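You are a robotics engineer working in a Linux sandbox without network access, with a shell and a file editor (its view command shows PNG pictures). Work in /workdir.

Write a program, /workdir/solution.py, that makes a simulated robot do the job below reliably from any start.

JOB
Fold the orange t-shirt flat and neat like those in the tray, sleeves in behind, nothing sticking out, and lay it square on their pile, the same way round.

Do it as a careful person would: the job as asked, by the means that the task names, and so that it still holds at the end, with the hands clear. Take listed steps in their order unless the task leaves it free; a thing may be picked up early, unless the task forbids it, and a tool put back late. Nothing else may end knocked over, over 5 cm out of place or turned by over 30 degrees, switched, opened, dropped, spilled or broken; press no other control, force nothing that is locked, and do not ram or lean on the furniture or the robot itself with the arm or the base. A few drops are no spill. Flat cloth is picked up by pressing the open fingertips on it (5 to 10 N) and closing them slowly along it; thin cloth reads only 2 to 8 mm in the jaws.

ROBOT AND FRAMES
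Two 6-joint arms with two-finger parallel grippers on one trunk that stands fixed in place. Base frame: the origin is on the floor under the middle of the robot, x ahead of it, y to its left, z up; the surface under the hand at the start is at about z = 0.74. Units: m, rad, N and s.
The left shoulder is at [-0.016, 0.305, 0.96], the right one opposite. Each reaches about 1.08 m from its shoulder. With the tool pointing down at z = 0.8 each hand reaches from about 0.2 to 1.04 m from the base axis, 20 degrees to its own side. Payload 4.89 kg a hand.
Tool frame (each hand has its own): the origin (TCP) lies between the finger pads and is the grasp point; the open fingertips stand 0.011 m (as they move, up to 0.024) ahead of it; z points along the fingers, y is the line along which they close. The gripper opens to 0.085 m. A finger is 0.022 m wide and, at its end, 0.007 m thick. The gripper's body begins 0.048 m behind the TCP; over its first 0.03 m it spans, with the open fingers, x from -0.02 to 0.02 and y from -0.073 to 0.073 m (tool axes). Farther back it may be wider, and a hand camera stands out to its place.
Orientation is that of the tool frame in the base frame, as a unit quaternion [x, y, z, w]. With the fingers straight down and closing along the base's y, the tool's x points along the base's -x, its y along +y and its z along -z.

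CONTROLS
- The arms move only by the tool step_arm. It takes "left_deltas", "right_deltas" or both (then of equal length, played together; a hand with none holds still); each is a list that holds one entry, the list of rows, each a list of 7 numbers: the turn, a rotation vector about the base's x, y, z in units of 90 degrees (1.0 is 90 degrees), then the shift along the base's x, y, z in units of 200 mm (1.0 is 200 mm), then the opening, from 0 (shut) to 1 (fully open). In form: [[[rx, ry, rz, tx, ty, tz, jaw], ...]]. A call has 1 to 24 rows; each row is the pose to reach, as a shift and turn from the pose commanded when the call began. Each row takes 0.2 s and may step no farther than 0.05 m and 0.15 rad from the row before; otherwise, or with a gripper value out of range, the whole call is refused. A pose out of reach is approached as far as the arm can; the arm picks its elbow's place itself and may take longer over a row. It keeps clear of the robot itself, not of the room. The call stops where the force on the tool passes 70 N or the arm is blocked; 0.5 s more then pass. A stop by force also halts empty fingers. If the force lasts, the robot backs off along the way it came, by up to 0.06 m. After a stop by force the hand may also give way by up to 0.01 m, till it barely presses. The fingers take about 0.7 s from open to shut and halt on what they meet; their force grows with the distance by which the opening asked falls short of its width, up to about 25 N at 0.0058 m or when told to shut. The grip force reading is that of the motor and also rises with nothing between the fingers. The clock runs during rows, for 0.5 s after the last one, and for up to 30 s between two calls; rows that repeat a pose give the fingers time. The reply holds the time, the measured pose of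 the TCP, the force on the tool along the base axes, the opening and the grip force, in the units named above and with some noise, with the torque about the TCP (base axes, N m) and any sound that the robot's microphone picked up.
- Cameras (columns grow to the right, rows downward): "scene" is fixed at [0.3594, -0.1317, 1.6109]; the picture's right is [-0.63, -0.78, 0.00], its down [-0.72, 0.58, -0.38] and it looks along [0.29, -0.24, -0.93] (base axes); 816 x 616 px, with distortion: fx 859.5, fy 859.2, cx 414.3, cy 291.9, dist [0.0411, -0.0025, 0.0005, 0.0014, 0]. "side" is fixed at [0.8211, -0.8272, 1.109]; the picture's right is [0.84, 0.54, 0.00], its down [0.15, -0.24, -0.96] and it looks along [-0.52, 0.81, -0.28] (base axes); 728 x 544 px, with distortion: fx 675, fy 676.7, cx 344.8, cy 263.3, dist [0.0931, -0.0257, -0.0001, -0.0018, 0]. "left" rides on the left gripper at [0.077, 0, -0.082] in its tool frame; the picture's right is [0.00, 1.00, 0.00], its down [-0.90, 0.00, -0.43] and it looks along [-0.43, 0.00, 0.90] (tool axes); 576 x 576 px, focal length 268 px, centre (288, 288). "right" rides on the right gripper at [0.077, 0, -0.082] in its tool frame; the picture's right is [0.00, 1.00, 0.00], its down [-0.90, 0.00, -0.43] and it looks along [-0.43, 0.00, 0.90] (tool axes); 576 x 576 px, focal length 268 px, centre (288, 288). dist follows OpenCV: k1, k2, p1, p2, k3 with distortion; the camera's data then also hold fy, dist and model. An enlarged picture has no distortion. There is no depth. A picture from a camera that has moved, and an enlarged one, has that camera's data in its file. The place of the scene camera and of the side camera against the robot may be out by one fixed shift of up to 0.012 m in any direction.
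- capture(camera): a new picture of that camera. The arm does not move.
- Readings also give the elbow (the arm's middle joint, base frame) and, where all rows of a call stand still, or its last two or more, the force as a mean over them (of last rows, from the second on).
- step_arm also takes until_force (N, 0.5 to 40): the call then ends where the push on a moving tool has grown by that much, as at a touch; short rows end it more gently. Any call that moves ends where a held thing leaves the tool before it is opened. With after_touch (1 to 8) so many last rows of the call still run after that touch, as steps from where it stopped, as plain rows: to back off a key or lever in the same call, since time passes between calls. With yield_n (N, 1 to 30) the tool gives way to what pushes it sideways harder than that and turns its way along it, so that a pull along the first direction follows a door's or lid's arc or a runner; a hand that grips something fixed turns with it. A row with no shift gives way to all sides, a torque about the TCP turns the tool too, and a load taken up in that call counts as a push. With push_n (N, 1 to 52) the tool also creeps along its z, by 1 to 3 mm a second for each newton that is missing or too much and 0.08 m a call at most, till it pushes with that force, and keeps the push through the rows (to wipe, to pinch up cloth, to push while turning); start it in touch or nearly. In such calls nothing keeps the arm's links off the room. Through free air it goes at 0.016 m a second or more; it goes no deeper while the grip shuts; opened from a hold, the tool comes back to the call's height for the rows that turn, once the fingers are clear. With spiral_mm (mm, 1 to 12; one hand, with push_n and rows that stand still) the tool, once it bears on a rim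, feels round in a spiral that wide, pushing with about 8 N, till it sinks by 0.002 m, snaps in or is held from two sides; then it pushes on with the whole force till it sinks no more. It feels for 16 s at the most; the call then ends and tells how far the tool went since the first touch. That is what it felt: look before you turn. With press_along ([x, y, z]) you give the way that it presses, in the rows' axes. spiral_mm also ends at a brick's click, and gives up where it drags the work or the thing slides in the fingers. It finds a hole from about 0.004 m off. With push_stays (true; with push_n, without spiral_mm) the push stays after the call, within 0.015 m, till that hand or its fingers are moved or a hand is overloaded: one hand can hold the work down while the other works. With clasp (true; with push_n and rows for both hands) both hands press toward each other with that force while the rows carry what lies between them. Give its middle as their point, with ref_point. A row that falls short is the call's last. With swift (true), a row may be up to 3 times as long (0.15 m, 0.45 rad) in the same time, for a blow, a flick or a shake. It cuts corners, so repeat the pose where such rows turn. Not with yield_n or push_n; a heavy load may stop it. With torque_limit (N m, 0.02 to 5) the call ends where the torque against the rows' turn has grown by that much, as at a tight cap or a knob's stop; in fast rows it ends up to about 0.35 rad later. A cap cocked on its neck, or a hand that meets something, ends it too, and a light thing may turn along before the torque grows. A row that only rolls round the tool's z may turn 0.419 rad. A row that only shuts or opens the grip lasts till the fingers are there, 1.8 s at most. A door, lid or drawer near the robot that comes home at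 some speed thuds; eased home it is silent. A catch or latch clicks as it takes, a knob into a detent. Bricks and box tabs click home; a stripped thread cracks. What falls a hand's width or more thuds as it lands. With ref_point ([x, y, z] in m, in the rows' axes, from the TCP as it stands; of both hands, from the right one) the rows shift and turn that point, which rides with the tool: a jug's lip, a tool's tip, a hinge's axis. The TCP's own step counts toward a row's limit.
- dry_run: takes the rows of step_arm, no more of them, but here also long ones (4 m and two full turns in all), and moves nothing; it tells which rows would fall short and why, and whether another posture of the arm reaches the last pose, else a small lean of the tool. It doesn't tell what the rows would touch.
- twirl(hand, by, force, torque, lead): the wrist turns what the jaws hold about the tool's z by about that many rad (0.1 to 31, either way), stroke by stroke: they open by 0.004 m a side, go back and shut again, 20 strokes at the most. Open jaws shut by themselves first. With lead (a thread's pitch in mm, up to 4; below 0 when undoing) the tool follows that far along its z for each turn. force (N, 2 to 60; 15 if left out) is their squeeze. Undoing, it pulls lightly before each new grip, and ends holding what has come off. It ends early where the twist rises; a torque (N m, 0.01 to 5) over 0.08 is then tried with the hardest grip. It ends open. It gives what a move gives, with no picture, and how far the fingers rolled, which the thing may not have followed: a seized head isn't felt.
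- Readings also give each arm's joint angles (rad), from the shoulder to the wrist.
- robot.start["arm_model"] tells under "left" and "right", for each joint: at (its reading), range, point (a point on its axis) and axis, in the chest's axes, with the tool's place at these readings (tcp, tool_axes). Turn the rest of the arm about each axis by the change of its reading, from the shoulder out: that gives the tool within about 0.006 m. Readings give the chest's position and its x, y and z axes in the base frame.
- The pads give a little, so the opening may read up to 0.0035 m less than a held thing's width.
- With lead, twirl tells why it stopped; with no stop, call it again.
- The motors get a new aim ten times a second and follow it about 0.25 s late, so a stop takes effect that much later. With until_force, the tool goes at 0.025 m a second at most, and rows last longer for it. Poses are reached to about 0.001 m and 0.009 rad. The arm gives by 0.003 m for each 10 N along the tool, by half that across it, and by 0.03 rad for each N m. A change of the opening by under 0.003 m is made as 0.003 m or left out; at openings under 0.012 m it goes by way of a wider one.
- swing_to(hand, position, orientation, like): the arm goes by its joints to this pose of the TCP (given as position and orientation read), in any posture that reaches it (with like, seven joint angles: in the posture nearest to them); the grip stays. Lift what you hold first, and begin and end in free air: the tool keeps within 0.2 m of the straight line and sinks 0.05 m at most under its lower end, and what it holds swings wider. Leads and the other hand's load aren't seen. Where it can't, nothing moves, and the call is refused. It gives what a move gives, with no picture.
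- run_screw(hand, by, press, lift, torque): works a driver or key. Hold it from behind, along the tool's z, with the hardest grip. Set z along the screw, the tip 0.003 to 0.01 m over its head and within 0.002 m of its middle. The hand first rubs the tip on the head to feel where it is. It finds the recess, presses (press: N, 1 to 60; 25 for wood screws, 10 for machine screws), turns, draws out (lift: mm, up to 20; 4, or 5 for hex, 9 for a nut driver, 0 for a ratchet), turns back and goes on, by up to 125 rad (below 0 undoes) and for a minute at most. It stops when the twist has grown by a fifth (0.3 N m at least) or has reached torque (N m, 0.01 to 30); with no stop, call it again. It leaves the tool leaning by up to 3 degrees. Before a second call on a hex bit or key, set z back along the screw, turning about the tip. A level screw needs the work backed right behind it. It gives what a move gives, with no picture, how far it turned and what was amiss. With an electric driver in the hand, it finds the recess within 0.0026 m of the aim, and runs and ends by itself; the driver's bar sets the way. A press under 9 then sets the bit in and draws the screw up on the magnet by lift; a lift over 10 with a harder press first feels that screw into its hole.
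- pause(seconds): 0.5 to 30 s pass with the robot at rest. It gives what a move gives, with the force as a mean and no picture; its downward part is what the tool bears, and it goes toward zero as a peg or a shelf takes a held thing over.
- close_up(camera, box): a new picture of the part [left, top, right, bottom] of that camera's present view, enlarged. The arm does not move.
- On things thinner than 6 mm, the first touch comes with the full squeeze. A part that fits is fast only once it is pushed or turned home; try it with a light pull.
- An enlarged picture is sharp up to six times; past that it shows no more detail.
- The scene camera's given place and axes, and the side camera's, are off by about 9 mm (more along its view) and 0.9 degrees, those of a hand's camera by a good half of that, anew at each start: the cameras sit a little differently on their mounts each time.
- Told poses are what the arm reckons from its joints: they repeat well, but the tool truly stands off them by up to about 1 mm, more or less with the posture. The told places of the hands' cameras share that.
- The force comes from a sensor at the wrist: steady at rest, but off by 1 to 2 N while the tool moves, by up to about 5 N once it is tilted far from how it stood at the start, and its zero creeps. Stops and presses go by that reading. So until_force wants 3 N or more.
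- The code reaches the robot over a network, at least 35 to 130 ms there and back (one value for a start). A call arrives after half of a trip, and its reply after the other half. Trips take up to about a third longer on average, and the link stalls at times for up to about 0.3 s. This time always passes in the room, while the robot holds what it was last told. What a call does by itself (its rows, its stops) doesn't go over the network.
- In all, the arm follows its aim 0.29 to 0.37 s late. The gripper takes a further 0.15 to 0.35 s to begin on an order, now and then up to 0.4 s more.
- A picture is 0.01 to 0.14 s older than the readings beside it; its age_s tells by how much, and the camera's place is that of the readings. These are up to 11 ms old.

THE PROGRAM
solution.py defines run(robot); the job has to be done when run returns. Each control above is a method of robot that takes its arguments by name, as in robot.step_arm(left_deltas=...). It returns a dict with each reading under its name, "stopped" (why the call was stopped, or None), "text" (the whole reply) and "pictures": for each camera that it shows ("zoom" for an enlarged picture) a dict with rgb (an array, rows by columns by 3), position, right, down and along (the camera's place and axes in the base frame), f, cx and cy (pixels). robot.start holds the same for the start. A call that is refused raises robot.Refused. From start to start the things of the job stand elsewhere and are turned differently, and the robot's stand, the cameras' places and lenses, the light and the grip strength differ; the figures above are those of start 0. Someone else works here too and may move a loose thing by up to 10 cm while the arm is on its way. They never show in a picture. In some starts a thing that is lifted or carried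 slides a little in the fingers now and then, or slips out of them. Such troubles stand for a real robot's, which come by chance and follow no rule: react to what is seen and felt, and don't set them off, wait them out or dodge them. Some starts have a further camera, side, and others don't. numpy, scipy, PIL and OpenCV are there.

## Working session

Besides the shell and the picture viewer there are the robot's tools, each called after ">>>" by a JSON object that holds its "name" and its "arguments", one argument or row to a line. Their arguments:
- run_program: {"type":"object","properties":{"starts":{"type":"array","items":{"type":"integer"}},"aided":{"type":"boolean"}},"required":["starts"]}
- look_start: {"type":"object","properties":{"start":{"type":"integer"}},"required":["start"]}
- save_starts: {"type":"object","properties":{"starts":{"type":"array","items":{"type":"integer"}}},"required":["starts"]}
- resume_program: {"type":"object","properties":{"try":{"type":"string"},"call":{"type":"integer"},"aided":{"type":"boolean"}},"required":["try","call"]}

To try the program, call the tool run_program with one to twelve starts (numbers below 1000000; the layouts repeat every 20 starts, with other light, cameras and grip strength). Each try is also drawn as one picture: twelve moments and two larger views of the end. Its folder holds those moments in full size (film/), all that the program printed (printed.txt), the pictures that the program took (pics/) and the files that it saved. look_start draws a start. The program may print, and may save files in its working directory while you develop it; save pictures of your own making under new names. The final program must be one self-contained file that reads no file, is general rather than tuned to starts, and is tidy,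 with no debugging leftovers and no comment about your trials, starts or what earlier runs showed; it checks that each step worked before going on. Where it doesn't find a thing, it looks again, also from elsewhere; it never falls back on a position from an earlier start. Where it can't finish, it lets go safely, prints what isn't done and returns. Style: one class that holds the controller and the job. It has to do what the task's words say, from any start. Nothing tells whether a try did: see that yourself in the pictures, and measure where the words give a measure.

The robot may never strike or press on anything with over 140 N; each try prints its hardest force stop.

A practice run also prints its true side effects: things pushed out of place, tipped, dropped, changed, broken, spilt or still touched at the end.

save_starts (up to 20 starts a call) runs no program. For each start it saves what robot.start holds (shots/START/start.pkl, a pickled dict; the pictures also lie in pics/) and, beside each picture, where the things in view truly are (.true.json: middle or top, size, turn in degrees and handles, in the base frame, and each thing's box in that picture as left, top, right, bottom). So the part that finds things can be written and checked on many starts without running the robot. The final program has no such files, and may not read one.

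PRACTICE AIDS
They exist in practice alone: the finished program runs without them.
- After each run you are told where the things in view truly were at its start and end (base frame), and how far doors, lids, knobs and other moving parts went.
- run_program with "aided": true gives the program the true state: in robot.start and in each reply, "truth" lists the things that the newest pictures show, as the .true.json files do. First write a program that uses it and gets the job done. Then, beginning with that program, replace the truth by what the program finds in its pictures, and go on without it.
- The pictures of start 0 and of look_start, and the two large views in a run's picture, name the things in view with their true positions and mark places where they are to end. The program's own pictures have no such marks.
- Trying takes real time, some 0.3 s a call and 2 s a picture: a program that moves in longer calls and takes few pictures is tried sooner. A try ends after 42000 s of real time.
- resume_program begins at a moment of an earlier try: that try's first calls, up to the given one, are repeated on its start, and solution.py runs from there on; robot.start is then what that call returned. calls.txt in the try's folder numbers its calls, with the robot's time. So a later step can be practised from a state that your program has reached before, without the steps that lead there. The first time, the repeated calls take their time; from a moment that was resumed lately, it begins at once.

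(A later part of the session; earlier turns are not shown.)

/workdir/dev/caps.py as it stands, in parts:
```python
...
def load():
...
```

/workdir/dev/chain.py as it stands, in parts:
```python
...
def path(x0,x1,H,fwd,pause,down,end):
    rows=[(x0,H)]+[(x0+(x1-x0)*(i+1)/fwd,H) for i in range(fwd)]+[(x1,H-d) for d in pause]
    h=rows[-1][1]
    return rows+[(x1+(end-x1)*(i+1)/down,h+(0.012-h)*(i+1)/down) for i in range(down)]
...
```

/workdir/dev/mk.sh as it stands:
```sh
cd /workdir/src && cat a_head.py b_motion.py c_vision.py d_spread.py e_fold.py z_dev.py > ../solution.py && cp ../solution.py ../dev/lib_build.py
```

```bash
cd /workdir && cat src/d_spread.py
```

```text
    # ------------------------------------------------------------------ laying the shirt out with both hands

    @staticmethod
    def hold(span, drop, spots=None):
        """How the hands hold the shirt, which is taut at about span and hangs down by drop, once they have pinched it at some spots."""
        hold = dict(span=span, half=span / 2, drop=drop, splay=0.0, twist=dict.fromkeys(HANDS, 0.0))
        if spots:
            frame = between(spots["right"]["xy"], spots["left"]["xy"])
            hold.update(spots=spots, frame=frame, twist={hand: spots[hand]["yaw"] - frame[2] for hand in HANDS})
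        return hold

    @staticmethod
    def lifting(hold, end, sense):
        """The stations from the pinch up to the hang, for a lay that drags to the left (sense 1) or right of the hands' line."""
        spots, start = hold["spots"], shifted(end, 0, -sense * (hold["drop"] + 0.025))
        slack = dict(hold, half=min(hold["span"], length_of(spots["left"]["xy"] - spots["right"]["xy"])) / 2)
        return [spots, {hand: dict(spot, h=max(spot["h"], 0.08), jaw=0, speed=0.24) for hand, spot in spots.items()}] + [
            abreast(hold["frame"] + share * (start - hold["frame"]), slack, rise * (hold["drop"] + 0.04), speed=0.35)
            for share, rise in ((0.1, 0.65), (0.35, 1), (0.7, 1), (1, 1))]

    def lowering(self, hold, end, sense):
        """The stations from the hang down to the table."""
        drop = hold["drop"]
        return [abreast(shifted(end, 0, -sense * behind), hold, h, sense * lean, speed=speed) for behind, h, lean, speed in (
            (drop + 0.025, drop + 0.005, 0, 0.2), (drop / 2 + 0.012, drop / 2 + 0.005, 0.15, 0.24), (0.045, 0.036, 0.4, 0.24),
            (0, 0.018, 0.5, 0.12))] + self.leaving(end, hold, sense, 0.018)

    @staticmethod
    def leaving(end, hold, sense, h):
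        """Stations that open the leaning hands and draw them off the held edge, so that it falls flat."""
        return [abreast(shifted(end, 0, sense * ahead), hold, h + rise, sense * 0.5, jaw=0.4, rows=rows, speed=speed)
                for ahead, rise, rows, speed in ((0.002, 0, 3, 0.2), (0.004, 0, 2, 0.2), (0.03, 0.04, 1, 0.15), (0.03, 0.145, 1, 0.24))]

    def lay(self, name, hold, end, sense, view=None):
        """Pinch the shirt with the hands that do not hold it yet, hang it, pull it taut, and draw it down onto the table."""
        self.history.append(name)
        self.ends = []
        turns = self.rehearse(self.lifting(hold, end, sense) + self.lowering(hold, end, sense), self.tray, 2)[1]
        up = self.turned(self.lifting(hold, end, sense), turns)
        self.pinch({hand: spot for hand, spot in up[0].items() if spot["jaw"] > 0}, view, 0.0025 if "waist" in name else 0.001)
        self.move(up[1:])
        self.check_hold(HANDS)
        start = between(self.at["right"]["xy"], self.at["left"]["xy"])
        self.move([{hand: dict(xy=placed(start, (-INWARD[hand] * (hold["span"] / 2 + 0.035), 0)), speed=0.1) for hand in HANDS}], until_force=3)
        self.check_hold(HANDS)
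        half = length_of(self.at["left"]["xy"] - self.at["right"]["xy"]) / 2 - 0.004
        self.move(self.turned(self.lowering(dict(hold, half=half), end, sense), turns))
        self.ends, self.in_half = placed(end, [(half, 0), (-half, 0)]), "waist" in name
        self.park()

    # ------------------------------------------------------------------ choosing the next lay

    def shared(self, first, second):
        """The spots for the right hand to take one grip and the left another, and the cost: infinite where there is no room."""
        spots = dict(left=self.spot_for("left", second), right=self.spot_for("right", first))
        room = self.rehearse([spots], self.tray)[0]
        room = np.min([room, *(sampled(self.edge, spot["xy"]) - 0.015 for spot in spots.values())], axis=0)
        return spots, np.where(room > 0, 15 * lack(room, 0.025) + 0.5 * length_of(spots["left"]["lean"]), np.inf)

    def pinches(self, grips):
        """The ways to take the shirt by two of some grips: their names, the side of the hands' line that it lies on, the spots, the cost."""
        for (first, second, same, poor), side in itertools.product(HOLDS, (1, -1)):
            pair = [(first, side), (second, side * same)]
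            for right, left in [pair, pair[::-1]][:1 + (first != second)] * all(key in grips for key in pair):
                spots, cost = self.shared(grips[right][0], grips[left][0])
                if first == "waist":
                    cost = cost + sum(5 * lack(0.35, abs(np.cos(spot["yaw"] - grips[left][0][..., 2]))) for spot in spots.values())
                bulk = np.sign(within(between(grip_of(*right)[:2], grip_of(*left)[:2]), (0.3, 0))[1])
                yield (right[0], left[0]), bulk, spots, cost + poor + grips[right][1] + grips[left][1]

    @staticmethod
    def hung(names):
        """For the shirt in two hands: the span, the drop, and the outline and the frame that it is laid out with, as (along, behind)."""
        right, left = grip_of(names[0], 1)[:2], grip_of(names[1], -1 if names[0] == names[1] else 1)[:2]
        line, outline = between(right, left), mirrored(SLEEVE[2:3] * (names[0] != names[1]) + BODY)
        mirror = (1, np.sign(within(line, (0.3, 0))[1]))
        cloth, axis = within(line, outline) * mirror, within(line, [(0, 0), (1, 0)]) * mirror
        return length_of(right - left) + (0.12 if names == ("cuff", "cuff") else 0.015), cloth[:, 1].max(), joined(cloth[:, :1], abs(cloth[:, 1]) - 0.015), axis

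    def lay_places(self, span, drop, cloth, sense, trays):
        """The frames that the hands may end a lay in, and their costs.  cloth is given as (along the hands' line, behind it)."""
        ends = grid(np.arange(0.24, 1.0, 0.02), np.arange(-0.6, 0.25, 0.02), np.radians(np.arange(-40, 221, 10)))
        for hand, (behind, h) in itertools.product(HANDS, ((-0.03, 0.06), (drop + 0.025, drop + 0.04))):
            ends = ends[self.spare(hand, placed(ends, (-INWARD[hand] * span / 2, -sense * behind)), h) > 0]
        ground, held = (placed(ends[:, None], np.multiply(points, (1, -sense))) for points in (cloth, [(span / 2, 0), (-span / 2, 0)]))
        free, top = np.min([sampled(self.room, ground)] + [self.tray_gap(ground, tray) for tray in trays], axis=0), sampled(self.edge, ground)
        costs = 10 * lack(free, 0.02).max(1) + 30 * lack(free, 0).max(1) + 20 * lack(sampled(self.edge, held), 0.04).max(1)
        costs += 15 * lack(top, 0.01).mean(1) + 15 * lack(0.2, np.mean(top < 0, 1))
        strains = np.zeros(len(ends))
        for count, part in ((3000, slice(0, None, 5)), (400, slice(None))):
            order = np.argsort(costs + strains)[:count]
            ends, costs = ends[order], costs[order]
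            room = self.rehearse(self.lowering(self.hold(span, drop), ends, sense)[part], self.tray)[0]
            strains = np.where(room > 0, 20 * lack(room, 0.03), np.inf)
        return ends, costs + strains

    def outlook(self, pinches, up):
        """What it will cost at best to get a shirt that lies face up, or not, into half by way of one of some pinches."""
        return np.min([np.minimum(15.0, cost + min(self.plans[names, sense, up == (sense != bulk)][1].min() for sense in (1, -1)))
                       for names, bulk, _, cost in pinches if up or "waist" not in names], axis=0)

    def foresee(self):
        """Plan the lays for every hold, each with what it will cost from there until the shirt lies in half."""
        lays = {}
        for names, sense in itertools.product({hold[:2][::way] for hold in HOLDS for way in (1, -1)}, (1, -1)):
            span, drop, cloth, axis = self.hung(names)
            ends, costs = self.half_places(sense) if "waist" in names else self.lay_places(span, drop, cloth, sense, [self.tray])
            self.plans[names, sense, False] = ends, costs + np.inf
            self.plans[names, sense, True] = ends, costs + (0 if "waist" in names else np.inf)
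            if "waist" not in names:
                hem, toward = (placed(ends, point * (1, -sense)) for point in axis)
                frames = joined(hem, bearing(toward - hem))
                grips = {key: (shifted(frames, *grip_of(*key)), 0.0) for key in itertools.product(GRIPS, (1, -1))}
                lays[names, sense] = ends, costs, list(self.pinches(grips))
        for _, ((names, sense), (ends, costs, pinches)), up in itertools.product(range(4), lays.items(), (True, False)):
            self.plans[names, sense, up] = ends, costs + 1 + self.outlook(pinches, up)

    def options(self, grips, up):
        """The lays by two of some grips, for a shirt that lies face up or not, or either way (None)."""
        for (names, bulk, spots, cost), sense in itertools.product(self.pinches(grips), (1, -1)):
            name = " and ".join(sorted(names))
            if self.history[-3:] == [name] * 3:
                continue
            cost += 0.6 * (self.history[-1:] == [name]) + 0.3 * self.history[-4:].count(name)
            plans = [self.plans[names, sense, face == (sense != bulk)] for face in (True, False) if up in (face, None)]
            yield name, self.hold(*self.hung(names)[:2], spots), sense, plans[0][0], cost + np.mean([plan[1] for plan in plans], axis=0)

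    def best_lay(self, options):
        """The cheapest lay that the arms have room for, as (name, hold, end, sense); None if there is none."""
        least, best = np.inf, None
        for name, hold, sense, ends, costs in sorted(options, key=lambda option: option[-1].min()):
            if costs.min() < least:
                order = np.argsort(costs + 0.03 * abs(ends[:, 2] - hold["frame"][2]))[:150]
                room = self.rehearse(self.lifting(hold, ends[order], sense) + self.lowering(hold, ends[order], sense), self.tray, 2)[0]
                costs = np.where(room > 0, costs[order] + 10 * lack(room, 0.02) + 0.03 * abs(ends[order, 2] - hold["frame"][2]), np.inf)
                if costs.min() < least:
                    least, best = costs.min(), (name, hold, ends[order[costs.argmin()]], sense)
        return best

    # ------------------------------------------------------------------ spreading

    def lane(self):
        """The left and the right end of a free stretch of table that both arms reach."""
        lanes = grid(np.arange(0.3, 0.9, 0.02), np.arange(-0.5, 0.15, 0.02), np.radians(np.arange(70, 111, 10)))
        ground, ends = placed(lanes[:, None], grid(np.linspace(-0.28, 0.28, 7), (-0.11, 0.11))), placed(lanes[:, None], [(0.23, 0), (-0.23, 0)])
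        free = np.min([sampled(self.edge, ground), sampled(self.room, ground), self.tray_gap(ground, self.tray)], axis=0)
        cost = lack(free, 0.04).max(1) + 0.01 * abs(lanes[:, 2] - QUARTER)
        for hand in HANDS:
            cost += 3 * lack(self.spare(hand, ends, 0.58), 0.06).max(1)
        return ends[cost.argmin()]

    def draw_out(self, hand, start, end, low):
        """Hang the shirt from one hand and draw it down along the table."""
        self.go(hand, dict(h=max(self.at[hand]["h"], 0.15), speed=0.4), dict(xy=start, h=0.58, lean=(0, 0), speed=0.5), dict(rows=2),
                dict(xy=end, h=low, speed=0.36))

    def tip_grip(self, hand, points, score):
        """The spot that pinches the best tip of cloth that a hand can get at."""
        free = np.min([sampled(self.edge, points) + 0.02, sampled(self.room, points) - 0.03, self.tray_gap(points, self.tray),
                       self.spare(hand, points, 0.0) - 0.02], axis=0)
        return self.spot_for(hand, self.tip(points, points[np.argmax(score - 5 * lack(free, 0.03))])[0])

    def take_tip(self, hand, spot, start, end, view=None):
        stations = self.prepared([{hand: spot}, {hand: dict(spot, xy=start, h=0.58)}, {hand: dict(spot, xy=end, h=0.1)}], self.tray)
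        self.pinch(stations[0], view)
        self.in_half = False

    def open_up(self, view):
        """Hang the shirt by a tip, twice over, to bring out two far corners; then lay it out by those."""
        (left_end, right_end), points = self.lane(), view["points"]
        tries = self.history.count("tips")
        self.history.append("tips")
        away = points - points.mean(0)
        spot = self.tip_grip("right", points, length_of(away) + 0.3 * min(tries, 1) * away @ heading(2.4 * tries))
        self.take_tip("right", spot, left_end, right_end, view)
        self.draw_out("right", left_end, right_end, 0.05)
        self.release(["right"])
        points = self.look(disc((left_end + right_end) / 2, 0.1), 0.5)["points"]
        self.park("right")
        self.take_tip("left", self.tip_grip("left", points, length_of(points - right_end)), right_end, left_end)
        self.draw_out("left", right_end, left_end, 0.11)
        self.check_hold(["left"])
        points = points_of(self.cloth_in(self.flatten(self.photo(right_end, 0.4))))
        if len(points) < 500:
            raise RuntimeError("the trailing tip was not seen")
        spots = dict(left=dict(self.at["left"]), right=self.tip_grip("right", points, length_of(points - left_end)))
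        hold, options = self.hold(0.55, 0.35, spots), []
        for sense in (1, -1):
            ends, costs = self.lay_places(0.55, 0.35, mirrored([(0, 0.25), (0.12, 0.23), (0.24, 0.12), (0.32, 0.03), (0.1, 0.08)])[:, ::-1], sense, [self.tray])
            pinches = [pinch for side in (1, -1) for pinch in self.pinches({("hem", 1): (shifted(ends, 0, -sense * 0.28), 0.0),
                                                                            ("cuff", 1): (shifted(ends, side * 0.23, 0, QUARTER), 0.0)})]
            options.append(("ends", hold, sense, ends, costs + (self.outlook(pinches, True) + self.outlook(pinches, False)) / 2))
        lay = self.best_lay(options)
        if lay is None:
            raise RuntimeError("there is no room to lay the shirt out")
        self.lay(*lay)

    def apex_options(self, view):
        """The lays by the tip that trailed and by one of the ends that the shirt was last held by."""
        points = view["points"]
        apex = self.tip(points, points[np.argmax(abs(within(between(*self.ends[::-1]), points)[:, 1]))])[0]
        for end in self.ends:
            grip, blunt = self.tip(points, points[np.argmin(length_of(points - 2 * end + points.mean(0)))])
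            yield from self.options({("hem", 1): (apex, 1.0), ("cuff", 1): (grip, 3 * blunt)}, None)

    def spread(self, view):
        """Lay the shirt out once more, in the way that promises most; in the end that is by its waist."""
        self.foresee()
        recent, options = self.history[-5:], []
        if view["score"] > (35 if "tips" in recent else 45):
            up = area(self.print_in(view, view["cloth"]) & disc(placed(view["frame"], (EMBLEM, 0)), 0.06)) > 0.001
            grips = {(name, side): (grip, doubt + 0.4 * (name != "cuff" and any(length_of(grip[:2] - end) < 0.07 for end in self.ends)))
                     for (name, side), (grip, doubt) in self.corners(view).items()}
            options += self.options({**grips, **self.waist_grips(view)}, up if up or view["score"] > 50 else None)
        if recent[-1:] == ["ends"] and len(self.ends):
            options += self.apex_options(view)
        lay = self.best_lay(options)
        if lay is None:
            self.open_up(view)
        else:
            self.lay(*lay, view)
```

```bash
cd /workdir && cat src/e_fold.py src/f_main.py
```

```text
    # ------------------------------------------------------------------ folding in half

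    @staticmethod
    def extent(local, axis, at):
        """From where to where the cloth reaches along one axis of a frame, at a place on the other."""
        band = local[abs(local[:, 1 - axis] - at) < 0.004, axis]
        return np.array([band.min(), band.max()]) if len(band) else np.zeros(2)

    def cloth_within(self, view, frame, length):
        """The cloth's points in a frame, with those of a body so long that would hang over the table's edge."""
        body = grid(np.arange(0, length, CELL), np.arange(-0.168, 0.169, CELL))
        return np.vstack([within(frame, view["points"]), body[sampled(self.edge, placed(frame, body)) < 0.004]])

    def waist_grips(self, view):
        """The grips for folding the shirt in half, by name and side; none unless it lies face up and is flat there."""
        frame = self.print_frame(view, view["cloth"])
        if frame is None:
            return {}
        skew = wrap(view["frame"][2] - frame[2])
        frame = shifted(shifted(frame, EMBLEM, 0, 0.6 * skew * (abs(skew) < 0.1)), -EMBLEM)
        local = self.cloth_within(view, frame, 0.43)
        sides = np.array([self.extent(local, 1, u) * (-1, 1) for u in (0.1, 0.13, 0.16, 0.19, 0.22)])
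        ends = np.array([self.extent(local, 0, v) for v in (-0.11, 0, 0.11)])
        if sides.min() < 0.152 or sides[:3].max() > 0.2 or ends[:, 0].max() > 0.055 or ends[:, 1].min() < 0.35:
            return {}
        along, across, _ = GRIPS["waist"]
        return {("waist", side): (shifted(frame, along, side * min(across + 0.005, edge - 0.024)), 0.0)
                for side, edge in zip((-1, 1), sides[2:].min(0))}

    def half_places(self, sense):
        """The frames to end a lay by the waist in, so that the halved shirt can be lifted onto the pile, and their costs."""
        berth = self.plan_berth()
        cloth = mirrored([(-0.02, 0.06), (-0.02, 0.172), (0.04, 0.2), (0.13, 0.205), (0.22, 0.17), (0.22, 0.06), (0.1, 0.06)])[:, ::-1]
        ends, costs = self.lay_places(2 * GRIPS["waist"][1] + 0.015, 0.245, cloth, sense, [self.tray, (self.tray + berth) / 2, berth])
        ground = placed(ends[:, None], cloth * (1, -sense))
        room = np.minimum(*(self.side_room(ground, berth, shifted(ends, astray, sense * 0.02, -sense * QUARTER)) for astray in (-0.012, 0.012)))
        return ends, np.where(room > 0, costs + 30 * lack(room, 0.025), np.inf)

    def side_room(self, cloth, berth, half, *shape):
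        """The room (m) for taking a halved shirt, which covers some points, to the pile in the tray at a berth."""
        stations = self.side_stations(berth, half, *shape)
        inside = np.minimum(*(sampled(self.edge, spot["xy"]) for spot in stations[0].values()))
        room = np.minimum(self.rehearse(stations, None, 2)[0] + 0.008, self.tray_gap(cloth, berth[..., None, :]).min(-1) + 0.012)
        return np.minimum(room, inside - 0.018)

    def halved(self, view):
        """For a shirt that lies neatly in half: the frame at its fold, how far its shoulder is from that, and its length.  Else None."""
        frame = self.print_frame(view, view["cloth"])
        if frame is None:
            return None
        local, across = within(frame, view["points"]), np.arange(-0.12, 0.13, 0.02)
        fold = np.array([self.extent(local, 0, v)[0] for v in across])
        slope, middle = np.polyfit(across, fold, 1)
        half = shifted(shifted(frame, EMBLEM + 0.04, 0, -slope), middle - EMBLEM - 0.04)
        local = self.cloth_within(view, half, 0.235)
        length = max(self.extent(local, 0, v)[1] for v in across[1:-1])
        crooked = abs(slope) > 0.1 or np.std(fold - slope * across) > 0.005 or abs(middle - HALF_FOLD) > 0.012
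        if crooked or not 0.22 < length < 0.262 or min(self.extent(local, 1, 0.03) * (-1, 1)) < 0.145:
            return None
        return half, SHOULDER - middle, length

    # ------------------------------------------------------------------ the tub

    def tub_way(self, goal):
        """The frames that the tub passes on its way to a goal, keeping to the far side of the table, and the spots that hold it there."""
        corner = joined(np.maximum(self.tub[:2], goal[..., :2]), np.where(goal[..., 1] < self.tub[1], goal[..., 2], self.tub[2]))
        frames = refined(np.array(np.broadcast_arrays(self.tub, corner, goal)), 6)
        return frames, placed(frames, (0.002 - self.tub_size[0] / 2, -0.05))

    def slide_tub(self, goal):
        """Take the tub by its near wall and slide it until it stands at a goal."""
        for _ in range(4):
            self.find_tub()
            if length_of(goal[:2] - self.tub[:2]) < 0.015 and abs(goal[2] - self.tub[2]) < 0.1:
                return
            spots = [dict(xy=xy, yaw=frame[2] + QUARTER, lean=np.zeros(2), speed=0.15) for frame, xy in zip(*self.tub_way(goal))]
            self.travel("right", dict(spots[0], h=TRANSIT, jaw=0.8, speed=0.5))
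            if self.go("right", dict(h=TUB_RIM - 0.035, speed=0.1), until_force=6):
                continue
            self.go("right", dict(jaw=0))
            if self.reading["right_width"] > 0.0005:
                self.go("right", *spots[6::2])
                self.tub = goal
            self.release(["right"])
        raise RuntimeError("the tub could not be slid into place")

    def clear_tub(self):
        """Slide the tub as far to the right as it goes, behind the tray, to free the middle of the table."""
        cloth = self.survey()
        if self.tub is None:
            return True
        self.find_tub()
        others = [patch for patch in patches(self.room < -0.01) if cv2.pointPolygonTest(patch, cells(self.tub[:2]), False) < 0]
        goals = joined(self.tub[:2] + grid(np.arange(0, 0.2, 0.01), np.arange(0, -1.0, -0.03)), 0.0)
        frames, grips = self.tub_way(goals)
        things = points_of(rim_of(cloth | filled(others) | self.tray_mask(0.04)))[::8]
        cost = goals[:, 1] + 5 * lack(box_gap(things, frames[..., None, :], self.tub_size).min((0, 2)), 0.05)
        cost += 30 * lack(sampled(self.edge, frames[..., :2]), min(0.14, sampled(self.edge, self.tub[:2]) - 0.01)).max(0)
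        cost += 20 * lack(0.05, self.reach("right", grips[6:], TUB_RIM)[1]).max(0)
        if goals[cost.argmin(), 1] < self.tray[1] + 0.2 and self.reach("right", grips[0, 0], TUB_RIM)[1] < 0.15:
            if self.tub_home is None:
                self.tub_home = self.tub
            self.slide_tub(goals[cost.argmin()])
        return True

    def return_tub(self):
        if self.tub_home is not None:
            self.survey()
            self.slide_tub(self.tub_home)
        return True

    # ------------------------------------------------------------------ the tray

    def plan_berth(self, cloth=None, *shape):
        """Where to slide the tray so that both hands can work over the pile: no farther than need be, or to suit a halved shirt."""
        home = self.tray if self.tray_home is None else self.tray_home
        distance, turn, slant = grid(np.arange(0, 0.6, 0.015), np.arange(-4, 2) * 0.12, (-0.08, 0, 0.08)).T
        trays = joined(home[:2] + distance[:, None] * heading(home[2] + QUARTER + turn / 2 + slant), home[2] + turn)
        corners = placed(trays[:, None], rectangle(self.tray_size))
        sides = placed(trays[:, None], [(0, side * (self.tray_size[1] / 2 + 0.04)) for side in (1, -1)])
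        swept = np.linspace(placed(home, rectangle(self.tray_size)), corners, 5)[1:]
        free = np.min([sampled(self.room, swept).min((0, 2)) - 0.01, sampled(self.room, sides).min(1) - 0.06, distance - 0.8 * abs(turn),
                       sampled(self.edge, trays[:, :2]) - min(0.13, sampled(self.edge, home[:2]) - 0.02),
                       self.spare("right", sides, 0.0).min(1) + 0.02], axis=0)
        trays, corners = trays[free >= 0], corners[free >= 0]
        if not len(trays):
            raise RuntimeError("the tray has no room to slide")
        room = self.rehearse(self.side_stations(trays), None, 3)[0]
        cost = corners[:, :, 1].max(1) + 12 * lack(room, 0.01)
        if cloth is not None:
            gaps = [self.tray_gap(cloth[::20], on_the_way[:, None]).min(1) for on_the_way in (trays, (trays + home) / 2)]
            cost += 8 * lack(room, 0.03) + 20 * lack(np.minimum(*gaps), 0.012) + 30 * lack(self.side_room(cloth[::20], trays, *shape), 0.008)
        return trays[cost.argmin()]

    def slide_tray(self, goal):
        """Push the tray with two fingertips until it stands at a goal."""
        for _ in range(4):
            self.find_tray()
            miss, turn = goal[:2] - self.tray[:2], wrap(goal[2] - self.tray[2])
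            side = int(np.round(wrap(bearing(miss) - self.tray[2] - turn / 2) / QUARTER))
            if length_of(miss) < (0.012 if side % 2 else 0.025):
                break
            turn = np.clip(turn, *np.array([-1, 1]) * length_of(miss) / 0.7)
            way, behind = self.tray[2] + side * QUARTER, self.tray_size[side % 2] / 2 + 0.011
            course = way + turn / 2 + np.clip(wrap(bearing(miss) - way - turn / 2), -0.15, 0.15)

            def pushing(share, back, h, speed):
                xy = self.tray[:2] + share * (miss @ heading(course)) * heading(course - (1 - share) * turn / 2)
                yaw = way + share * turn
                return {"right": dict(xy=xy - (behind + back) * heading(yaw), h=h, yaw=yaw, jaw=1.0, lean=np.zeros(2), speed=speed)}

            stations = [pushing(0, 0.025, TRANSIT, 0.5), pushing(0, 0.025, 0.1, 0.24), pushing(0, 0.025, -0.008, 0.1), pushing(0, -0.005, -0.008, 0.06)]
            stations += [pushing(share, 0, -0.008, 0.1) for share in (0.25, 0.5, 0.75, 1)] + [pushing(1, 0.015, -0.008, 0.1), pushing(1, 0.015, TRANSIT, 0.24)]
            room, turns = self.rehearse(stations, None)
            if room < -0.025:
                break
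            stations = self.turned(stations, turns)
            self.travel("right", *(station["right"] for station in stations[:2]))
            if self.move(stations[2:3], until_force=6) and self.at["right"]["h"] > -0.002:
                continue
            self.move(stations[3:])
            self.tray = joined(self.tray[:2] + (miss @ heading(course)) * heading(course), self.tray[2] + turn)
        if length_of(goal[:2] - self.tray[:2]) > 0.04:
            raise RuntimeError("the tray could not be slid into place")

    def return_tray(self):
        if self.tray_home is not None:
            self.slide_tray(self.tray_home)
            self.tray_home = None
        return True

    # ------------------------------------------------------------------ onto the pile

    def side_stations(self, tray, half=None, shoulder=SHOULDER - HALF_FOLD, length=HALF_FOLD):
        """The stations that take a halved shirt by the line of its left side's fold and lay it on the pile.

        The hands pinch it leaning apart and then stand up, which spreads it as it hangs.  The left flap turns
        under as it is lifted.  The right one lands first, and the rest is brought back over it.  Without half,
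        the frame at the shirt's fold, only the stations over the pile are given.
        """
        def line(frame, across):
            return between(placed(frame, (shoulder, across)), placed(frame, (0.02, across)))

        hold, top = dict(half=shoulder / 2 - 0.004, splay=0.12, twist=dict.fromkeys(HANDS, 0.0)), self.pile_top
        goal = shifted(shifted(shifted(tray, *self.pile), 0.006, 0.002, 0.03), -length / 2)
        over, end = line(goal, 0.1), line(goal, 0.085)
        stations = [abreast(over, hold, top + 0.39, speed=0.3), abreast(over, hold, top + 0.385, speed=0.2, rows=3)]
        stations += [abreast(line(goal, across), hold, top + h, -lean, speed=speed) for across, h, lean, speed in (
            (-0.02, 0.3, 0, 0.2), (-0.135, 0.22, 0, 0.2), (-0.097, 0.188, 0, 0.15), (-0.011, 0.111, 0.2, 0.15),
            (0.058, 0.05, 0.4, 0.15), (0.085, 0.022, 0.5, 0.12))] + self.leaving(end, hold, -1, top + 0.022)
        if half is None:
            return stations
        pinch = {hand: self.levelled(hand, abreast(line(half, SIDE_FOLD), dict(hold, half=shoulder / 2 - 0.01, splay=splay), 0.003, jaw=0.5)[hand])
                 for hand, splay in zip(HANDS, (0.45, 0.25))}
        return [pinch, abreast(line(half, SIDE_FOLD - 0.01), hold, 0.08, speed=0.2), abreast(line(half, 0), hold, top + 0.39, speed=0.3),
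                abreast((line(half, 0) + over) / 2, hold, top + 0.39, speed=0.3)] + stations

    def can_stack(self, view):
        """Whether the shirt lies neatly in half, where the hands can take it to the pile, and has not slipped them too often."""
        shape = self.halved(view)
        if shape is None or self.history[-4:] == ["side"] * 4:
            return False
        return self.side_room(view["points"], self.plan_berth(view["points"], *shape), *shape) > 0

    def stack(self, view):
        """Slide the tray in, and fold the halved shirt's sides under while laying it on the pile."""
        tries = self.history[-2:].count("side")
        self.history.append("side")
        self.find_pile()
        berth = self.plan_berth(view["points"], *self.halved(view))
        if self.tray_home is None:
            self.tray_home = self.tray
        self.slide_tray(berth)
        self.find_pile()
        view = self.look(view["cloth"], 0.42 + 0.05 * tries, 0.006)
        shape = self.halved(view)
        if shape is None:
            raise RuntimeError("the halved shirt has been disturbed")
        stations = self.prepared(self.side_stations(self.tray, *shape), None)
        self.pinch(stations[0], view, 0.003 - 0.0004 * tries)
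        self.move(stations[1:5])
        self.check_hold(HANDS)
        self.move(stations[5:])
        self.history.append("stacked")
        self.park()
        for place in PATS:
            self.pat(*place)

    def pat(self, along, across):
        """Press the shirt on the pile flat at one place."""
        pile = shifted(self.tray, *self.pile)
        self.travel("right", dict(xy=placed(pile, (along, across)), h=TRANSIT, yaw=pile[2], jaw=0, lean=(0, 0)))
        self.go("right", dict(h=self.pile_top + 0.07, speed=0.24), dict(h=self.pile_top + 0.015, speed=0.08), dict(h=TRANSIT, speed=0.15), dict(jaw=1.0))

    def creases(self, view, cloth, zone):
        """The area of narrow dark lines in a zone of some cloth, away from its rim and its print."""
        plain = morphed(cloth, cv2.MORPH_ERODE, 0.006) & ~morphed(self.print_in(view, cloth), cv2.MORPH_DILATE, 0.008)
        light, brush = cv2.GaussianBlur(view["light"], (0, 0), 0.8), cv2.getStructuringElement(cv2.MORPH_ELLIPSE, (7, 7))
        return area(plain & zone & (cv2.morphologyEx(light, cv2.MORPH_BLACKHAT, brush) > 0.1))

    def faults(self):
        """How far the shirt on the pile is off, as shares of what is allowed: turn, collar, place, overhang, loose ends, creases.

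        A thin shadow can pass for a crease, so creases alone never count as a whole share.
        """
        view = self.flatten(self.find_tray(), self.pile_top + 0.018)
        pile, cloth = shifted(self.tray, *self.pile), self.pile_in(view)
        shirt = self.print_frame(view, cloth)
        if shirt is None:
            return np.array([np.inf])
        outline, (packet, size) = points_of(rim_of(cloth)), self.box(cloth, pile[2], "shirt")
        collar, place = within(packet, placed(shirt, YOKE[-1]))[1], within(pile, placed(shirt, (EMBLEM + 0.02, 0)))
        overhang, loose = box_gap(outline, pile, self.pile_size).max(), box_gap(outline, packet, size).max()
        creases = self.creases(view, cloth, drawn(placed(shifted(packet, -size[0] / 2), rectangle(size * (1, 1.3)))))
        return abs(np.array([wrap(shirt[2] - pile[2]) / 0.14, collar / 0.017, *(place / 0.025), overhang / 0.035, loose / 0.015,
                             min(0.95, creases / 1.25e-4)]))

    def take_off(self):
        """Lift the shirt off the pile and draw it down on the table."""
        tries = self.history.count("off")
        self.history.append("off")
        xy = placed(shifted(self.tray, *self.pile), 0.07 * heading(0.7 + 2.4 * tries))
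        left_end, right_end = self.lane()
        self.take_tip("right", dict(self.spot_for("right", joined(xy, QUARTER)), h=self.pile_top + 0.005), left_end, right_end)
        self.go("right", dict(h=0.55, speed=0.3))
        self.draw_out("right", left_end, right_end, 0.05)
        self.release(["right"])

    # ------------------------------------------------------------------ the job

    def get_ready(self):
        """Map the table, feel its height and the pile's, true up the camera, and measure the pile."""
        cloth = self.survey()
        spots = points_of((self.edge > 0.08) & (self.room > 0.1) & (depth_in(cloth | self.tray_mask(0.0)) < -0.12))
        if not len(spots):
            raise RuntimeError("no bare table was found")
        self.table += self.touch(spots[np.argmin(lack(self.spare("right", spots, 0.0), 0.2) + 0.1 * length_of(spots - self.middle))])
        self.at = {hand: self.spot_of(hand) for hand in HANDS}
        self.pile_top = self.touch(self.tray[:2])
        self.calibrate()
        self.find_pile()
        self.edge = None
        return True

    def advance(self):
        """Do the step that the shirt's state calls for; True once it lies neatly on the pile."""
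        cloth = self.survey()
        if area(cloth) < 0.01:
            return self.review()
        view = self.look(cloth)
        self.fit_shirt(view)
        if self.in_half and self.can_stack(view):
            self.stack(view)
        elif self.tray_home is not None and self.troubles % 3 < 2:     # if it will not slide, the shirt may lie across it
            self.return_tray()
        elif self.in_half:
            self.open_up(view)
        else:
            self.spread(view)
        return False

    def review(self):
        """With no cloth beside the tray: True if the shirt lies neatly on the pile, else take it off.  First folds need some margin."""
        self.return_tray()
        fault = self.faults().max()
        if self.history[-1:] == ["stacked"] and fault < min(1.0, 0.8 + 0.1 * self.history.count("off")):
            return True
        if fault < 1 and "side" not in self.history:
            raise RuntimeError("the shirt was found neither on the table nor on the pile")
        self.take_off()
        return False

    def withdraw(self):
        self.park("right")
        return True

    def let_go(self, order):
        """Leave the hands empty, with the shirt on the table, and the left arm out of the way."""
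        self.sent = {hand: self.measured(hand) for hand in HANDS}
        self.at = {hand: self.spot_of(hand) for hand in HANDS}
        shut = sorted((hand for hand in HANDS if self.at[hand]["jaw"] == 0), key=lambda hand: self.reading[hand + "_width"])
        carrying = [hand for hand in shut if self.at[hand]["h"] > 0.07][-1:]
        if len(shut) > len(carrying):
            self.release([hand for hand in shut if hand not in carrying])
        for hand in carrying:
            self.park(OTHER[hand])
            self.draw_out(hand, *self.lane()[::int(INWARD[hand])], 0.06)
            self.release([hand])
        for hand in order:
            self.park(hand)

    def persist(self, step, tries):
        """Repeat a step, each time with empty hands, until it reports success; False if it never does."""
        self.troubles = 0
        for _ in range(tries):
            try:
                self.let_go(("right", "left") if self.troubles in (2, 4, 8) else ("left",))
                if step():
                    return True
                self.troubles = 0
            except Exception as trouble:
                print("Trying again:", trouble)
                self.troubles += 1
                if self.troubles > 11:
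                    break
        return False

    def run(self):
        ready = self.persist(self.get_ready, 4)
        if ready:
            self.persist(self.clear_tub, 3)
        if not (ready and self.persist(self.advance, 60)):
            print("Not done: the shirt does not lie neatly folded on the pile.")
        for step, failure in ((self.return_tray, "the tray is not back in its place"), (self.return_tub, "the tub is not back in its place"),
                              (self.withdraw, "the hands are not withdrawn")):
            if not self.persist(step, 4):
                print("Not done: %s." % failure)


def run(robot):
    ShirtFolder(robot).run()
```

```bash
cd /workdir && cat src/z_dev.py dev/why.py; ls runs runs/039 | head -80
```

```text
import os, time, json, pickle, traceback
LIMIT = 9000; REDO = ()
class Tap:
    def __init__(self, robot, dev): self.r, self.d, self.start, self.Refused = robot, dev, robot.start, robot.Refused
    def __getattr__(self, name):
        def call(**kw):
            d = self.d
            try: r = getattr(self.r, name)(**kw)
            except self.r.Refused as e:
                d.log("REFUSED", name, e); raise
            d.calls += 1
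            if name in ("capture", "close_up"):
                d.truth = {t["name"]: t for t in r.get("truth", [])[::-1]}
                d.pic = d.npic = d.npic + 1
                k, p = next(iter(r["pictures"].items()))
                if d.save: cv2.imwrite("p%03d.jpg" % d.npic, p["rgb"][..., ::-1], [1, 95])
                d.meta.append(dict(n=d.npic, call=d.calls, cam=k, stage=d.stage, truth=d.truth, mount=d.mount, table=d.table, tray=d.tray, jaw=d.at["right"]["jaw"], **{a: b for a, b in p.items() if a != "rgb"}))
            else:
                dt = r["time"] - d.now; d.now = r["time"]
                n = len(next(v for k, v in kw.items() if "deltas" in k)[0]) if name == "step_arm" else 0
                short = " SHORT:" + r["text"][:200].replace("\n", " ") if "short" in r.get("text", "") else ""
                d.log("  #%d %s rows %d dt %.1f %s" % (d.calls, ",".join(k[:7] for k in kw), n, dt, (r["stopped"] or "")[:110] + short),
                      *["| %s %s w%.4f F%s" % (h[0], np.round(r[h + "_position"], 3).tolist(), r[h + "_width"], np.round(r[h + "_wrist_force"], 1).tolist()) for h in HANDS if h + "_deltas" in kw])
            return r
        return call

class Dev(ShirtFolder):
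    save = True
    def __init__(self, robot):
        self.t0 = time.time(); self.now = 0; self.calls = self.npic = 0; self.meta = []; self.stage = "start"; self.truth = {}
        self.number = int(os.getcwd().split("start")[-1].split("_")[0]); self.file = open("log.txt", "w")
        super().__init__(Tap(robot, self))
    def log(self, *a):
        print("[%6.1f %5.0f]" % (self.now, time.time() - self.t0), *a, file=self.file, flush=True)
    def tee(self):
        t = self.truth.get("orange t-shirt")
        return t and "corners %s neck %s open %s top %s" % (t["own_corners"], t["neck"], t["lies_open"], t["top_z"])
    def dump(self):
        with open("meta.pkl", "wb") as f: pickle.dump(dict(meta=self.meta, tint=self.tint), f)
    def mark(self, tag, **more):
        self.meta[-1].update(more, tag=tag); self.log("PIC", self.npic, tag, self.tee()); self.dump()
    def extra(self, tag="extra"):
        if "side" in self.robot.start["pictures"]: self.robot.capture(camera="side"); self.mark(tag)
    def confirm(self, view, xy):
        try: super().confirm(view, xy)
        finally: self.mark("hover", xy=xy)
    def best_lay(self, options):
        best = super().best_lay(options)
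        if best is None: return self.log("CHOSE nothing")
        name, hold, end, sense = best
        self.stage = name.replace(" and ", "+")
        self.log("CHOSE %s cost %.2f from %.0f end %s line %.0f drag %.0f" % (name, 0, np.degrees(hold["frame"][2]), np.round(end[:2], 3), np.degrees(end[2]), np.degrees(end[2] + sense * QUARTER)))
        return best
    def fit_shirt(self, view):
        super().fit_shirt(view); self.mark("judge", judge=(view["frame"], view["score"]), centre=view["points"].mean(0))
        self.log("JUDGE", np.round(view["frame"], 3), "score %.0f" % view["score"], {"%s%+d" % k: round(float(v[1]), 2) for k, v in self.corners(view).items()},
                 "print", self.print_frame(view, view["cloth"]) is not None, "waist", bool(self.waist_grips(view)), "halved", self.halved(view))
    def advance(self):
        if self.save:
            state = {k: v for k, v in vars(self).items() if k in ("table", "at", "middle", "mount", "tint", "tray", "tray_size", "tray_home", "tub", "tub_size", "tub_home", "pile", "pile_size", "pile_top", "history", "ends", "in_half", "shoulder")}
            state["top"] = None if self.edge is None else np.packbits(self.edge > 0)
            with open("state%d.pkl" % self.calls, "wb") as f: pickle.dump(state, f)
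        self.log("ADVANCE after call", self.calls)
        if time.time() - self.t0 > LIMIT and self.history[-1:] not in (["waist and waist"], ["side"], ["stacked"]): self.log("OUT OF TIME"); print("OUT OF TIME"); return True
        return super().advance()
    def calibrate(self):
        super().calibrate(); self.log("CAL", np.round(np.degrees(self.mount[:3]), 2), np.round(self.mount[3:] * 1000, 1), "table %.4f top %.4f" % (self.table, self.pile_top))
    def find_pile(self):
        out = super().find_pile(); self.mark("pile", frame=out, box=(-0.2, 0.2, -0.2, 0.2), level=self.pile_top); t = self.truth.get("folded club shirt"); u = self.truth.get("shirt tray")
        self.log("PILE", np.round(out[:2], 3), "%.1f" % np.degrees(out[2]), np.round(self.pile_size, 3), t and (t["centre"], t["yaw"]), "tray", np.round(self.tray, 3), np.round(self.tray_size, 3), u and (u["centre"], u["yaw"])); return out
    def find_tub(self):
        super().find_tub(); self.mark("tub", frame=self.tub, box=(-0.25, 0.25, -0.2, 0.2), level=0.085); t = self.truth.get("wash tub")
        self.log("TUB", np.round(self.tub[:2], 3), "%.1f" % np.degrees(self.tub[2]), np.round(self.tub_size, 3), t and (t["centre"], t["yaw"] + 90))
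    def slide_tub(self, goal):
        self.log("TUBGOAL", np.round(goal, 3)); super().slide_tub(goal)
    def slide_tray(self, goal):
        self.log("SLIDE", np.round(self.tray, 3), "to", np.round(goal, 3)); super().slide_tray(goal); self.log("SLID", np.round(self.tray, 3))
    def open_up(self, view):
        self.stage = "tips"; self.log("OPEN"); super().open_up(view)
    def stack(self, view):
        self.stage = "stack"; self.log("STACK"); super().stack(view)
    def neat_on_pile(self):
        pile = shifted(self.tray, *self.pile)
        for height, yaw in ((0.32, 0.0), (0.16, -1.57)):
            self.photo(pile[:2], height, yaw); self.mark("final", frame=pile, box=(-0.2, 0.2, -0.2, 0.2), level=self.pile_top + 0.015)
        self.extra("final")
        out = super().faults(); self.log("NEAT", np.round(out, 2), self.truth.get("orange t-shirt")); return out
    def faults(self):
        return self.neat_on_pile() + (self.number in REDO and 'off' not in self.history)
    def peek(self, note):
        self.photo(self.tray[:2], 0.3); self.mark("pat"); t = self.truth.get("orange t-shirt"); self.log("PAT", note, t and (t["top_z"], t["centre"], t["corners"])); self.extra("pat")
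    def pat(self, *place):
        super().pat(*place); self.peek(place)
    def take_off(self):
        self.stage = "off"; self.log("TAKEOFF"); super().take_off()

def run(robot):
    global print
    d = Dev(robot); plain = globals().get("print", __builtins__["print"] if isinstance(__builtins__, dict) else __builtins__.print)
    print = lambda *a, **k: d.log("TROUBLE", *a[1:], "" if type(a[1]) is RuntimeError else "BUG " + traceback.format_exc()) if a[:1] == ("Trying again:",) else plain(*a, **k)
    try: d.run()
    except Exception as e:
        d.log(traceback.format_exc()); print("CRASH", repr(e)[:150])
    print(" ".join(h.replace(" and ", "+") for h in d.history)); d.dump()
from off import *
globals().update({k: v for k, v in vars(S).items() if not k.startswith('__')})
def breakdown(self, stations, tray, parts=3):
    room, turns = self.rehearse(stations, tray, parts); st = self.turned(stations, turns); out = {}; B = {}
    for hand in st[0]:
        path = self.path_of([s[hand] for s in st], parts)
        twist = path['yaw'] - self.reach(hand, path['xy'], 0.0)[0]
        m, radii = self.balls(hand, path); m, radii = m[:, :-1], radii[:-1]; B[hand] = m; xy, height = m[..., :2], m[..., 2] - self.table
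        tilt = np.arccos(-self.tool_axes(hand, path)[1][..., 2])
        d = dict(things=(np.hypot(np.maximum(sampled(self.room, xy), 0), np.maximum(height - 0.09, 0)) - radii).min(1), cam=height[:, -1] - radii[-1], spare=self.spare(hand, path['xy'], path['h']),
                 twist=0.1 * (TWIST + 0.1 - abs(twist)), tilt=0.1 * (0.62 + 10 * np.maximum(path['h'], 0) - tilt))
        if tray is not None: d['tray'] = (np.hypot(np.maximum(self.tray_gap(xy, tray), 0), np.maximum(height - 0.03, 0)) - radii).min(1)
        out.update({hand[0] + n: v for n, v in d.items()})
    if len(B) == 2:
        g = self.gaps(B['left'][None], B['right'][None], radii); out['arms'] = g.min((-2, -1))
        i = out['arms'].argmin(); pair = tuple(map(int, np.unravel_index(g[i].argmin(), g[i].shape)))
    return 'room %.3f ' % room + ' '.join('%s@%.1f %.3f' % (n, v.argmin() / parts, v.min()) + (' L%d-R%d' % pair if n == 'arms' else '') for n, v in out.items() if v.min() < 0.025)
def restored(run, state):
    f = folder(run); saved = pickle.load(open('/workdir/runs/%s/state%d.pkl' % (run, state), 'rb')); top = saved.pop('top'); vars(f).update(saved)
    f.edge = depth_in(np.unpackbits(top)[:MAP_SIZE[0] * MAP_SIZE[1]].reshape(MAP_SIZE[::-1]) > 0); f.room = np.ones_like(f.edge); return f
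runs:
002_start4
003_start4
004_start4
005_start11
005_start12
005_start14
005_start9
006_start0
006_start1
006_start10
006_start11
006_start2
006_start3
006_start4
006_start5
006_start6
006_start7
006_start8
006_start9
007_start0
008_start1
009_start1
009_start11
009_start12
009_start15
009_start2
009_start31
009_start34
009_start4
009_start5
009_start6
009_start8
009_start9
010_start100
010_start101
010_start102
010_start103
010_start104
010_start105
010_start106
010_start107
010_start108
010_start109
011_start110
011_start111
011_start112
011_start113
011_start114
011_start115
011_start116
011_start117
011_start118
011_start119
012_start8
013_start8
014_start8
015_start8
016_start8
017_start8
018_start8
019_start8
020_start8
021_start8
022_start200
022_start201
022_start202
022_start203
022_start205
022_start206
022_start208
022_start209
022_start210
022_start213
022_start216
022_start218
023_start203
024_start200
024_start201
024_start203ls: cannot access 'runs/039': No such file or directory
```

```bash
cd /workdir/dev && sh mk.sh && cat off.py | head -40 && PYTHONPATH=/workdir/dev python3 - <<'E'
import pickle,numpy as np
m=pickle.load(open('/workdir/runs/039_start460/meta.pkl','rb'))['meta'] if __import__('os').path.exists('/workdir/runs/039_start460/meta.pkl') else None
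print(m is None)
import glob
print(sorted(glob.glob('/workdir/runs/039*')))
E
```

```text
"""offline access to a run's pictures through the solution's vision code"""
import sys, pickle, cv2, numpy as np, importlib.util
sys.path.insert(0,'/workdir/dev')
from mont import mont
def load_solution(path='/workdir/solution.py'):
    spec = importlib.util.spec_from_file_location('sol', path); m = importlib.util.module_from_spec(spec); spec.loader.exec_module(m); return m
import os
S = load_solution(os.environ.get('SOL', '/workdir/dev/lib_build.py'))
class R: pass
def folder(run):
    d = '/workdir/runs/' + run
    pk = pickle.load(open(d + '/meta.pkl', 'rb'))
    k = int(run.split('start')[-1].split('_')[0]) % 20
    r = R(); r.start = pickle.load(open('/workdir/shots/%d/start.pkl' % k, 'rb'))
    f = S.ShirtFolder(r); f.meta = {m['n']: m for m in pk['meta']}; f.dir = d; f.tint = pk['tint']
    last = pk['meta'][-1]; f.mount, f.table = last['mount'], last['table']
    def pic(n):
        m = dict(f.meta[n]); m['rgb'] = cv2.imread('%s/p%03d.jpg' % (d, n))[..., ::-1].copy(); m['hand'] = m['cam']; return m
    f.pic = pic
    return f
def feed(f, numbers):
    it = iter(numbers); f.photo = lambda *a, **k: f.pic(next(it))
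def rgb_map(f, pic, h=0.003, cell=None):
    eye, axes = f.camera(pic, f.mount * (pic['hand'] == 'right'))
    lens = [[pic['f'], 0, pic['cx'] - 0.5], [0, pic['f'], pic['cy'] - 0.5], [0, 0, 1]]
    warp = lens @ axes.T @ [[0, -S.CELL, S.FAR - eye[0]], [-S.CELL, 0, S.LEFT - eye[1]], [0, 0, f.table + h - eye[2]]]
    return cv2.warpPerspective(pic['rgb'][..., ::-1].copy(), warp, S.MAP_SIZE, flags=cv2.INTER_CUBIC | cv2.WARP_INVERSE_MAP)
def outline(im, mask, colour):
    cs, _ = cv2.findContours(mask.astype(np.uint8), cv2.RETR_LIST, cv2.CHAIN_APPROX_NONE); cv2.drawContours(im, cs, -1, colour, 1)
def in_frame(f, pic, frame, res=0.001, box=(-0.06, 0.54, -0.33, 0.33), h=0.003):
    """picture warped into a shirt frame: collar up"""
    eye, axes = f.camera(pic, f.mount * (pic['hand'] == 'right'))
    U, V = np.meshgrid(np.arange(box[1], box[0], -res), np.arange(box[3], box[2], -res), indexing='ij')
    P = np.dstack([S.placed(frame, np.dstack([U, V])), np.full_like(U, f.table + h)])
    d = (P - eye) @ axes
    uv = (d[..., :2] / d[..., 2:] * pic['f'] + [pic['cx'] - 0.5, pic['cy'] - 0.5]).astype(np.float32)
    im = cv2.remap(pic['rgb'][..., ::-1].copy(), uv[..., 0], uv[..., 1], cv2.INTER_CUBIC)
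    to = lambda p: np.round(np.stack([(box[3] - np.asarray(p)[..., 1]) / res, (box[1] - np.asarray(p)[..., 0]) / res], -1)).astype(np.int32)
    return im, to
def maps(k):
False
['/workdir/runs/039_start460', '/workdir/runs/039_start462', '/workdir/runs/039_start463', '/workdir/runs/039_start465', '/workdir/runs/039_start468', '/workdir/runs/039_start470', '/workdir/runs/039_start472', '/workdir/runs/039_start473', '/workdir/runs/039_start474', '/workdir/runs/039_start475', '/workdir/runs/039_start477', '/workdir/runs/039_start479']
```

```bash
cd /workdir/dev && python3 - <<'E'
import pickle,numpy as np
m=pickle.load(open('/workdir/runs/039_start460/meta.pkl','rb'))['meta']
for x in m[:45]:
    t=x['truth'].get('shirt tray')
    print(x['n'],x['cam'],x['stage'],x.get('tag'),np.round(x['position'],2),t and np.round(t['centre'][:2],2), x['tray'] is not None)
E
```

```text
1 right start None [ 0.57 -0.44  1.4 ] None False
2 right start None [ 0.55 -0.77  1.39] None False
3 right start None [ 0.61 -0.8   1.37] None False
4 right start None [ 0.66 -0.43  1.39] None False
5 right start None [ 0.59 -0.15  1.39] None False
6 right start None [ 0.49 -0.82  1.3 ] None True
7 right start None [ 0.56 -0.8   1.3 ] None True
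8 right start None [ 0.52 -0.91  1.05] [ 0.52 -0.86] True
9 right start None [ 0.49 -0.86  1.05] [ 0.52 -0.86] True
10 right start None [ 0.55 -0.85  1.05] [ 0.52 -0.86] True
11 right start None [ 0.66 -0.9   1.25] [ 0.52 -0.86] True
12 right start None [ 0.71 -0.83  1.2 ] [ 0.52 -0.86] True
13 right start None [ 0.48 -0.66  1.19] [ 0.52 -0.86] True
14 right start None [ 0.54 -0.97  1.19] [ 0.52 -0.86] True
15 right start pile [ 0.49 -0.87  1.26] [ 0.52 -0.86] True
16 right start None [ 0.57 -0.44  1.4 ] None True
17 right start None [ 0.55 -0.77  1.39] None True
18 right start None [ 0.61 -0.8   1.37] None True
19 right start None [ 0.66 -0.43  1.39] None True
20 right start None [ 0.59 -0.15  1.39] None True
21 right start tub [ 0.7  -0.12  1.24] None True
22 right start tub [ 0.7  -0.12  1.24] None True
23 right start tub [ 0.71 -0.8   1.23] None True
24 right start None [ 0.57 -0.44  1.4 ] None True
25 right start None [ 0.55 -0.77  1.39] None True
26 right start None [ 0.61 -0.8   1.37] None True
27 right start None [ 0.66 -0.43  1.39] None True
28 right start None [ 0.59 -0.15  1.39] None True
29 right start judge [ 0.49 -0.42  1.39] None True
30 right tips hover [ 0.59 -0.45  1.01] [ 0.52 -0.86] True
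31 right tips None [ 0.37 -0.22  1.34] None True
32 right tips None [ 0.38 -0.45  1.24] None True
33 right ends None [ 0.57 -0.44  1.4 ] None True
34 right ends None [ 0.55 -0.77  1.39] None True
35 right ends None [ 0.61 -0.8   1.37] None True
36 right ends None [ 0.66 -0.43  1.39] None True
37 right ends None [ 0.59 -0.15  1.39] None True
38 right ends judge [ 0.48 -0.36  1.4 ] None True
39 right cuff+hem hover [ 0.47 -0.53  1.  ] [ 0.52 -0.86] True
40 right cuff+hem None [ 0.57 -0.44  1.4 ] None True
41 right cuff+hem None [ 0.55 -0.77  1.39] None True
42 right cuff+hem None [ 0.61 -0.8   1.37] None True
43 right cuff+hem None [ 0.66 -0.43  1.39] None True
44 right cuff+hem None [ 0.59 -0.15  1.39] None True
45 right cuff+hem judge [ 0.38 -0.18  1.4 ] None True
```

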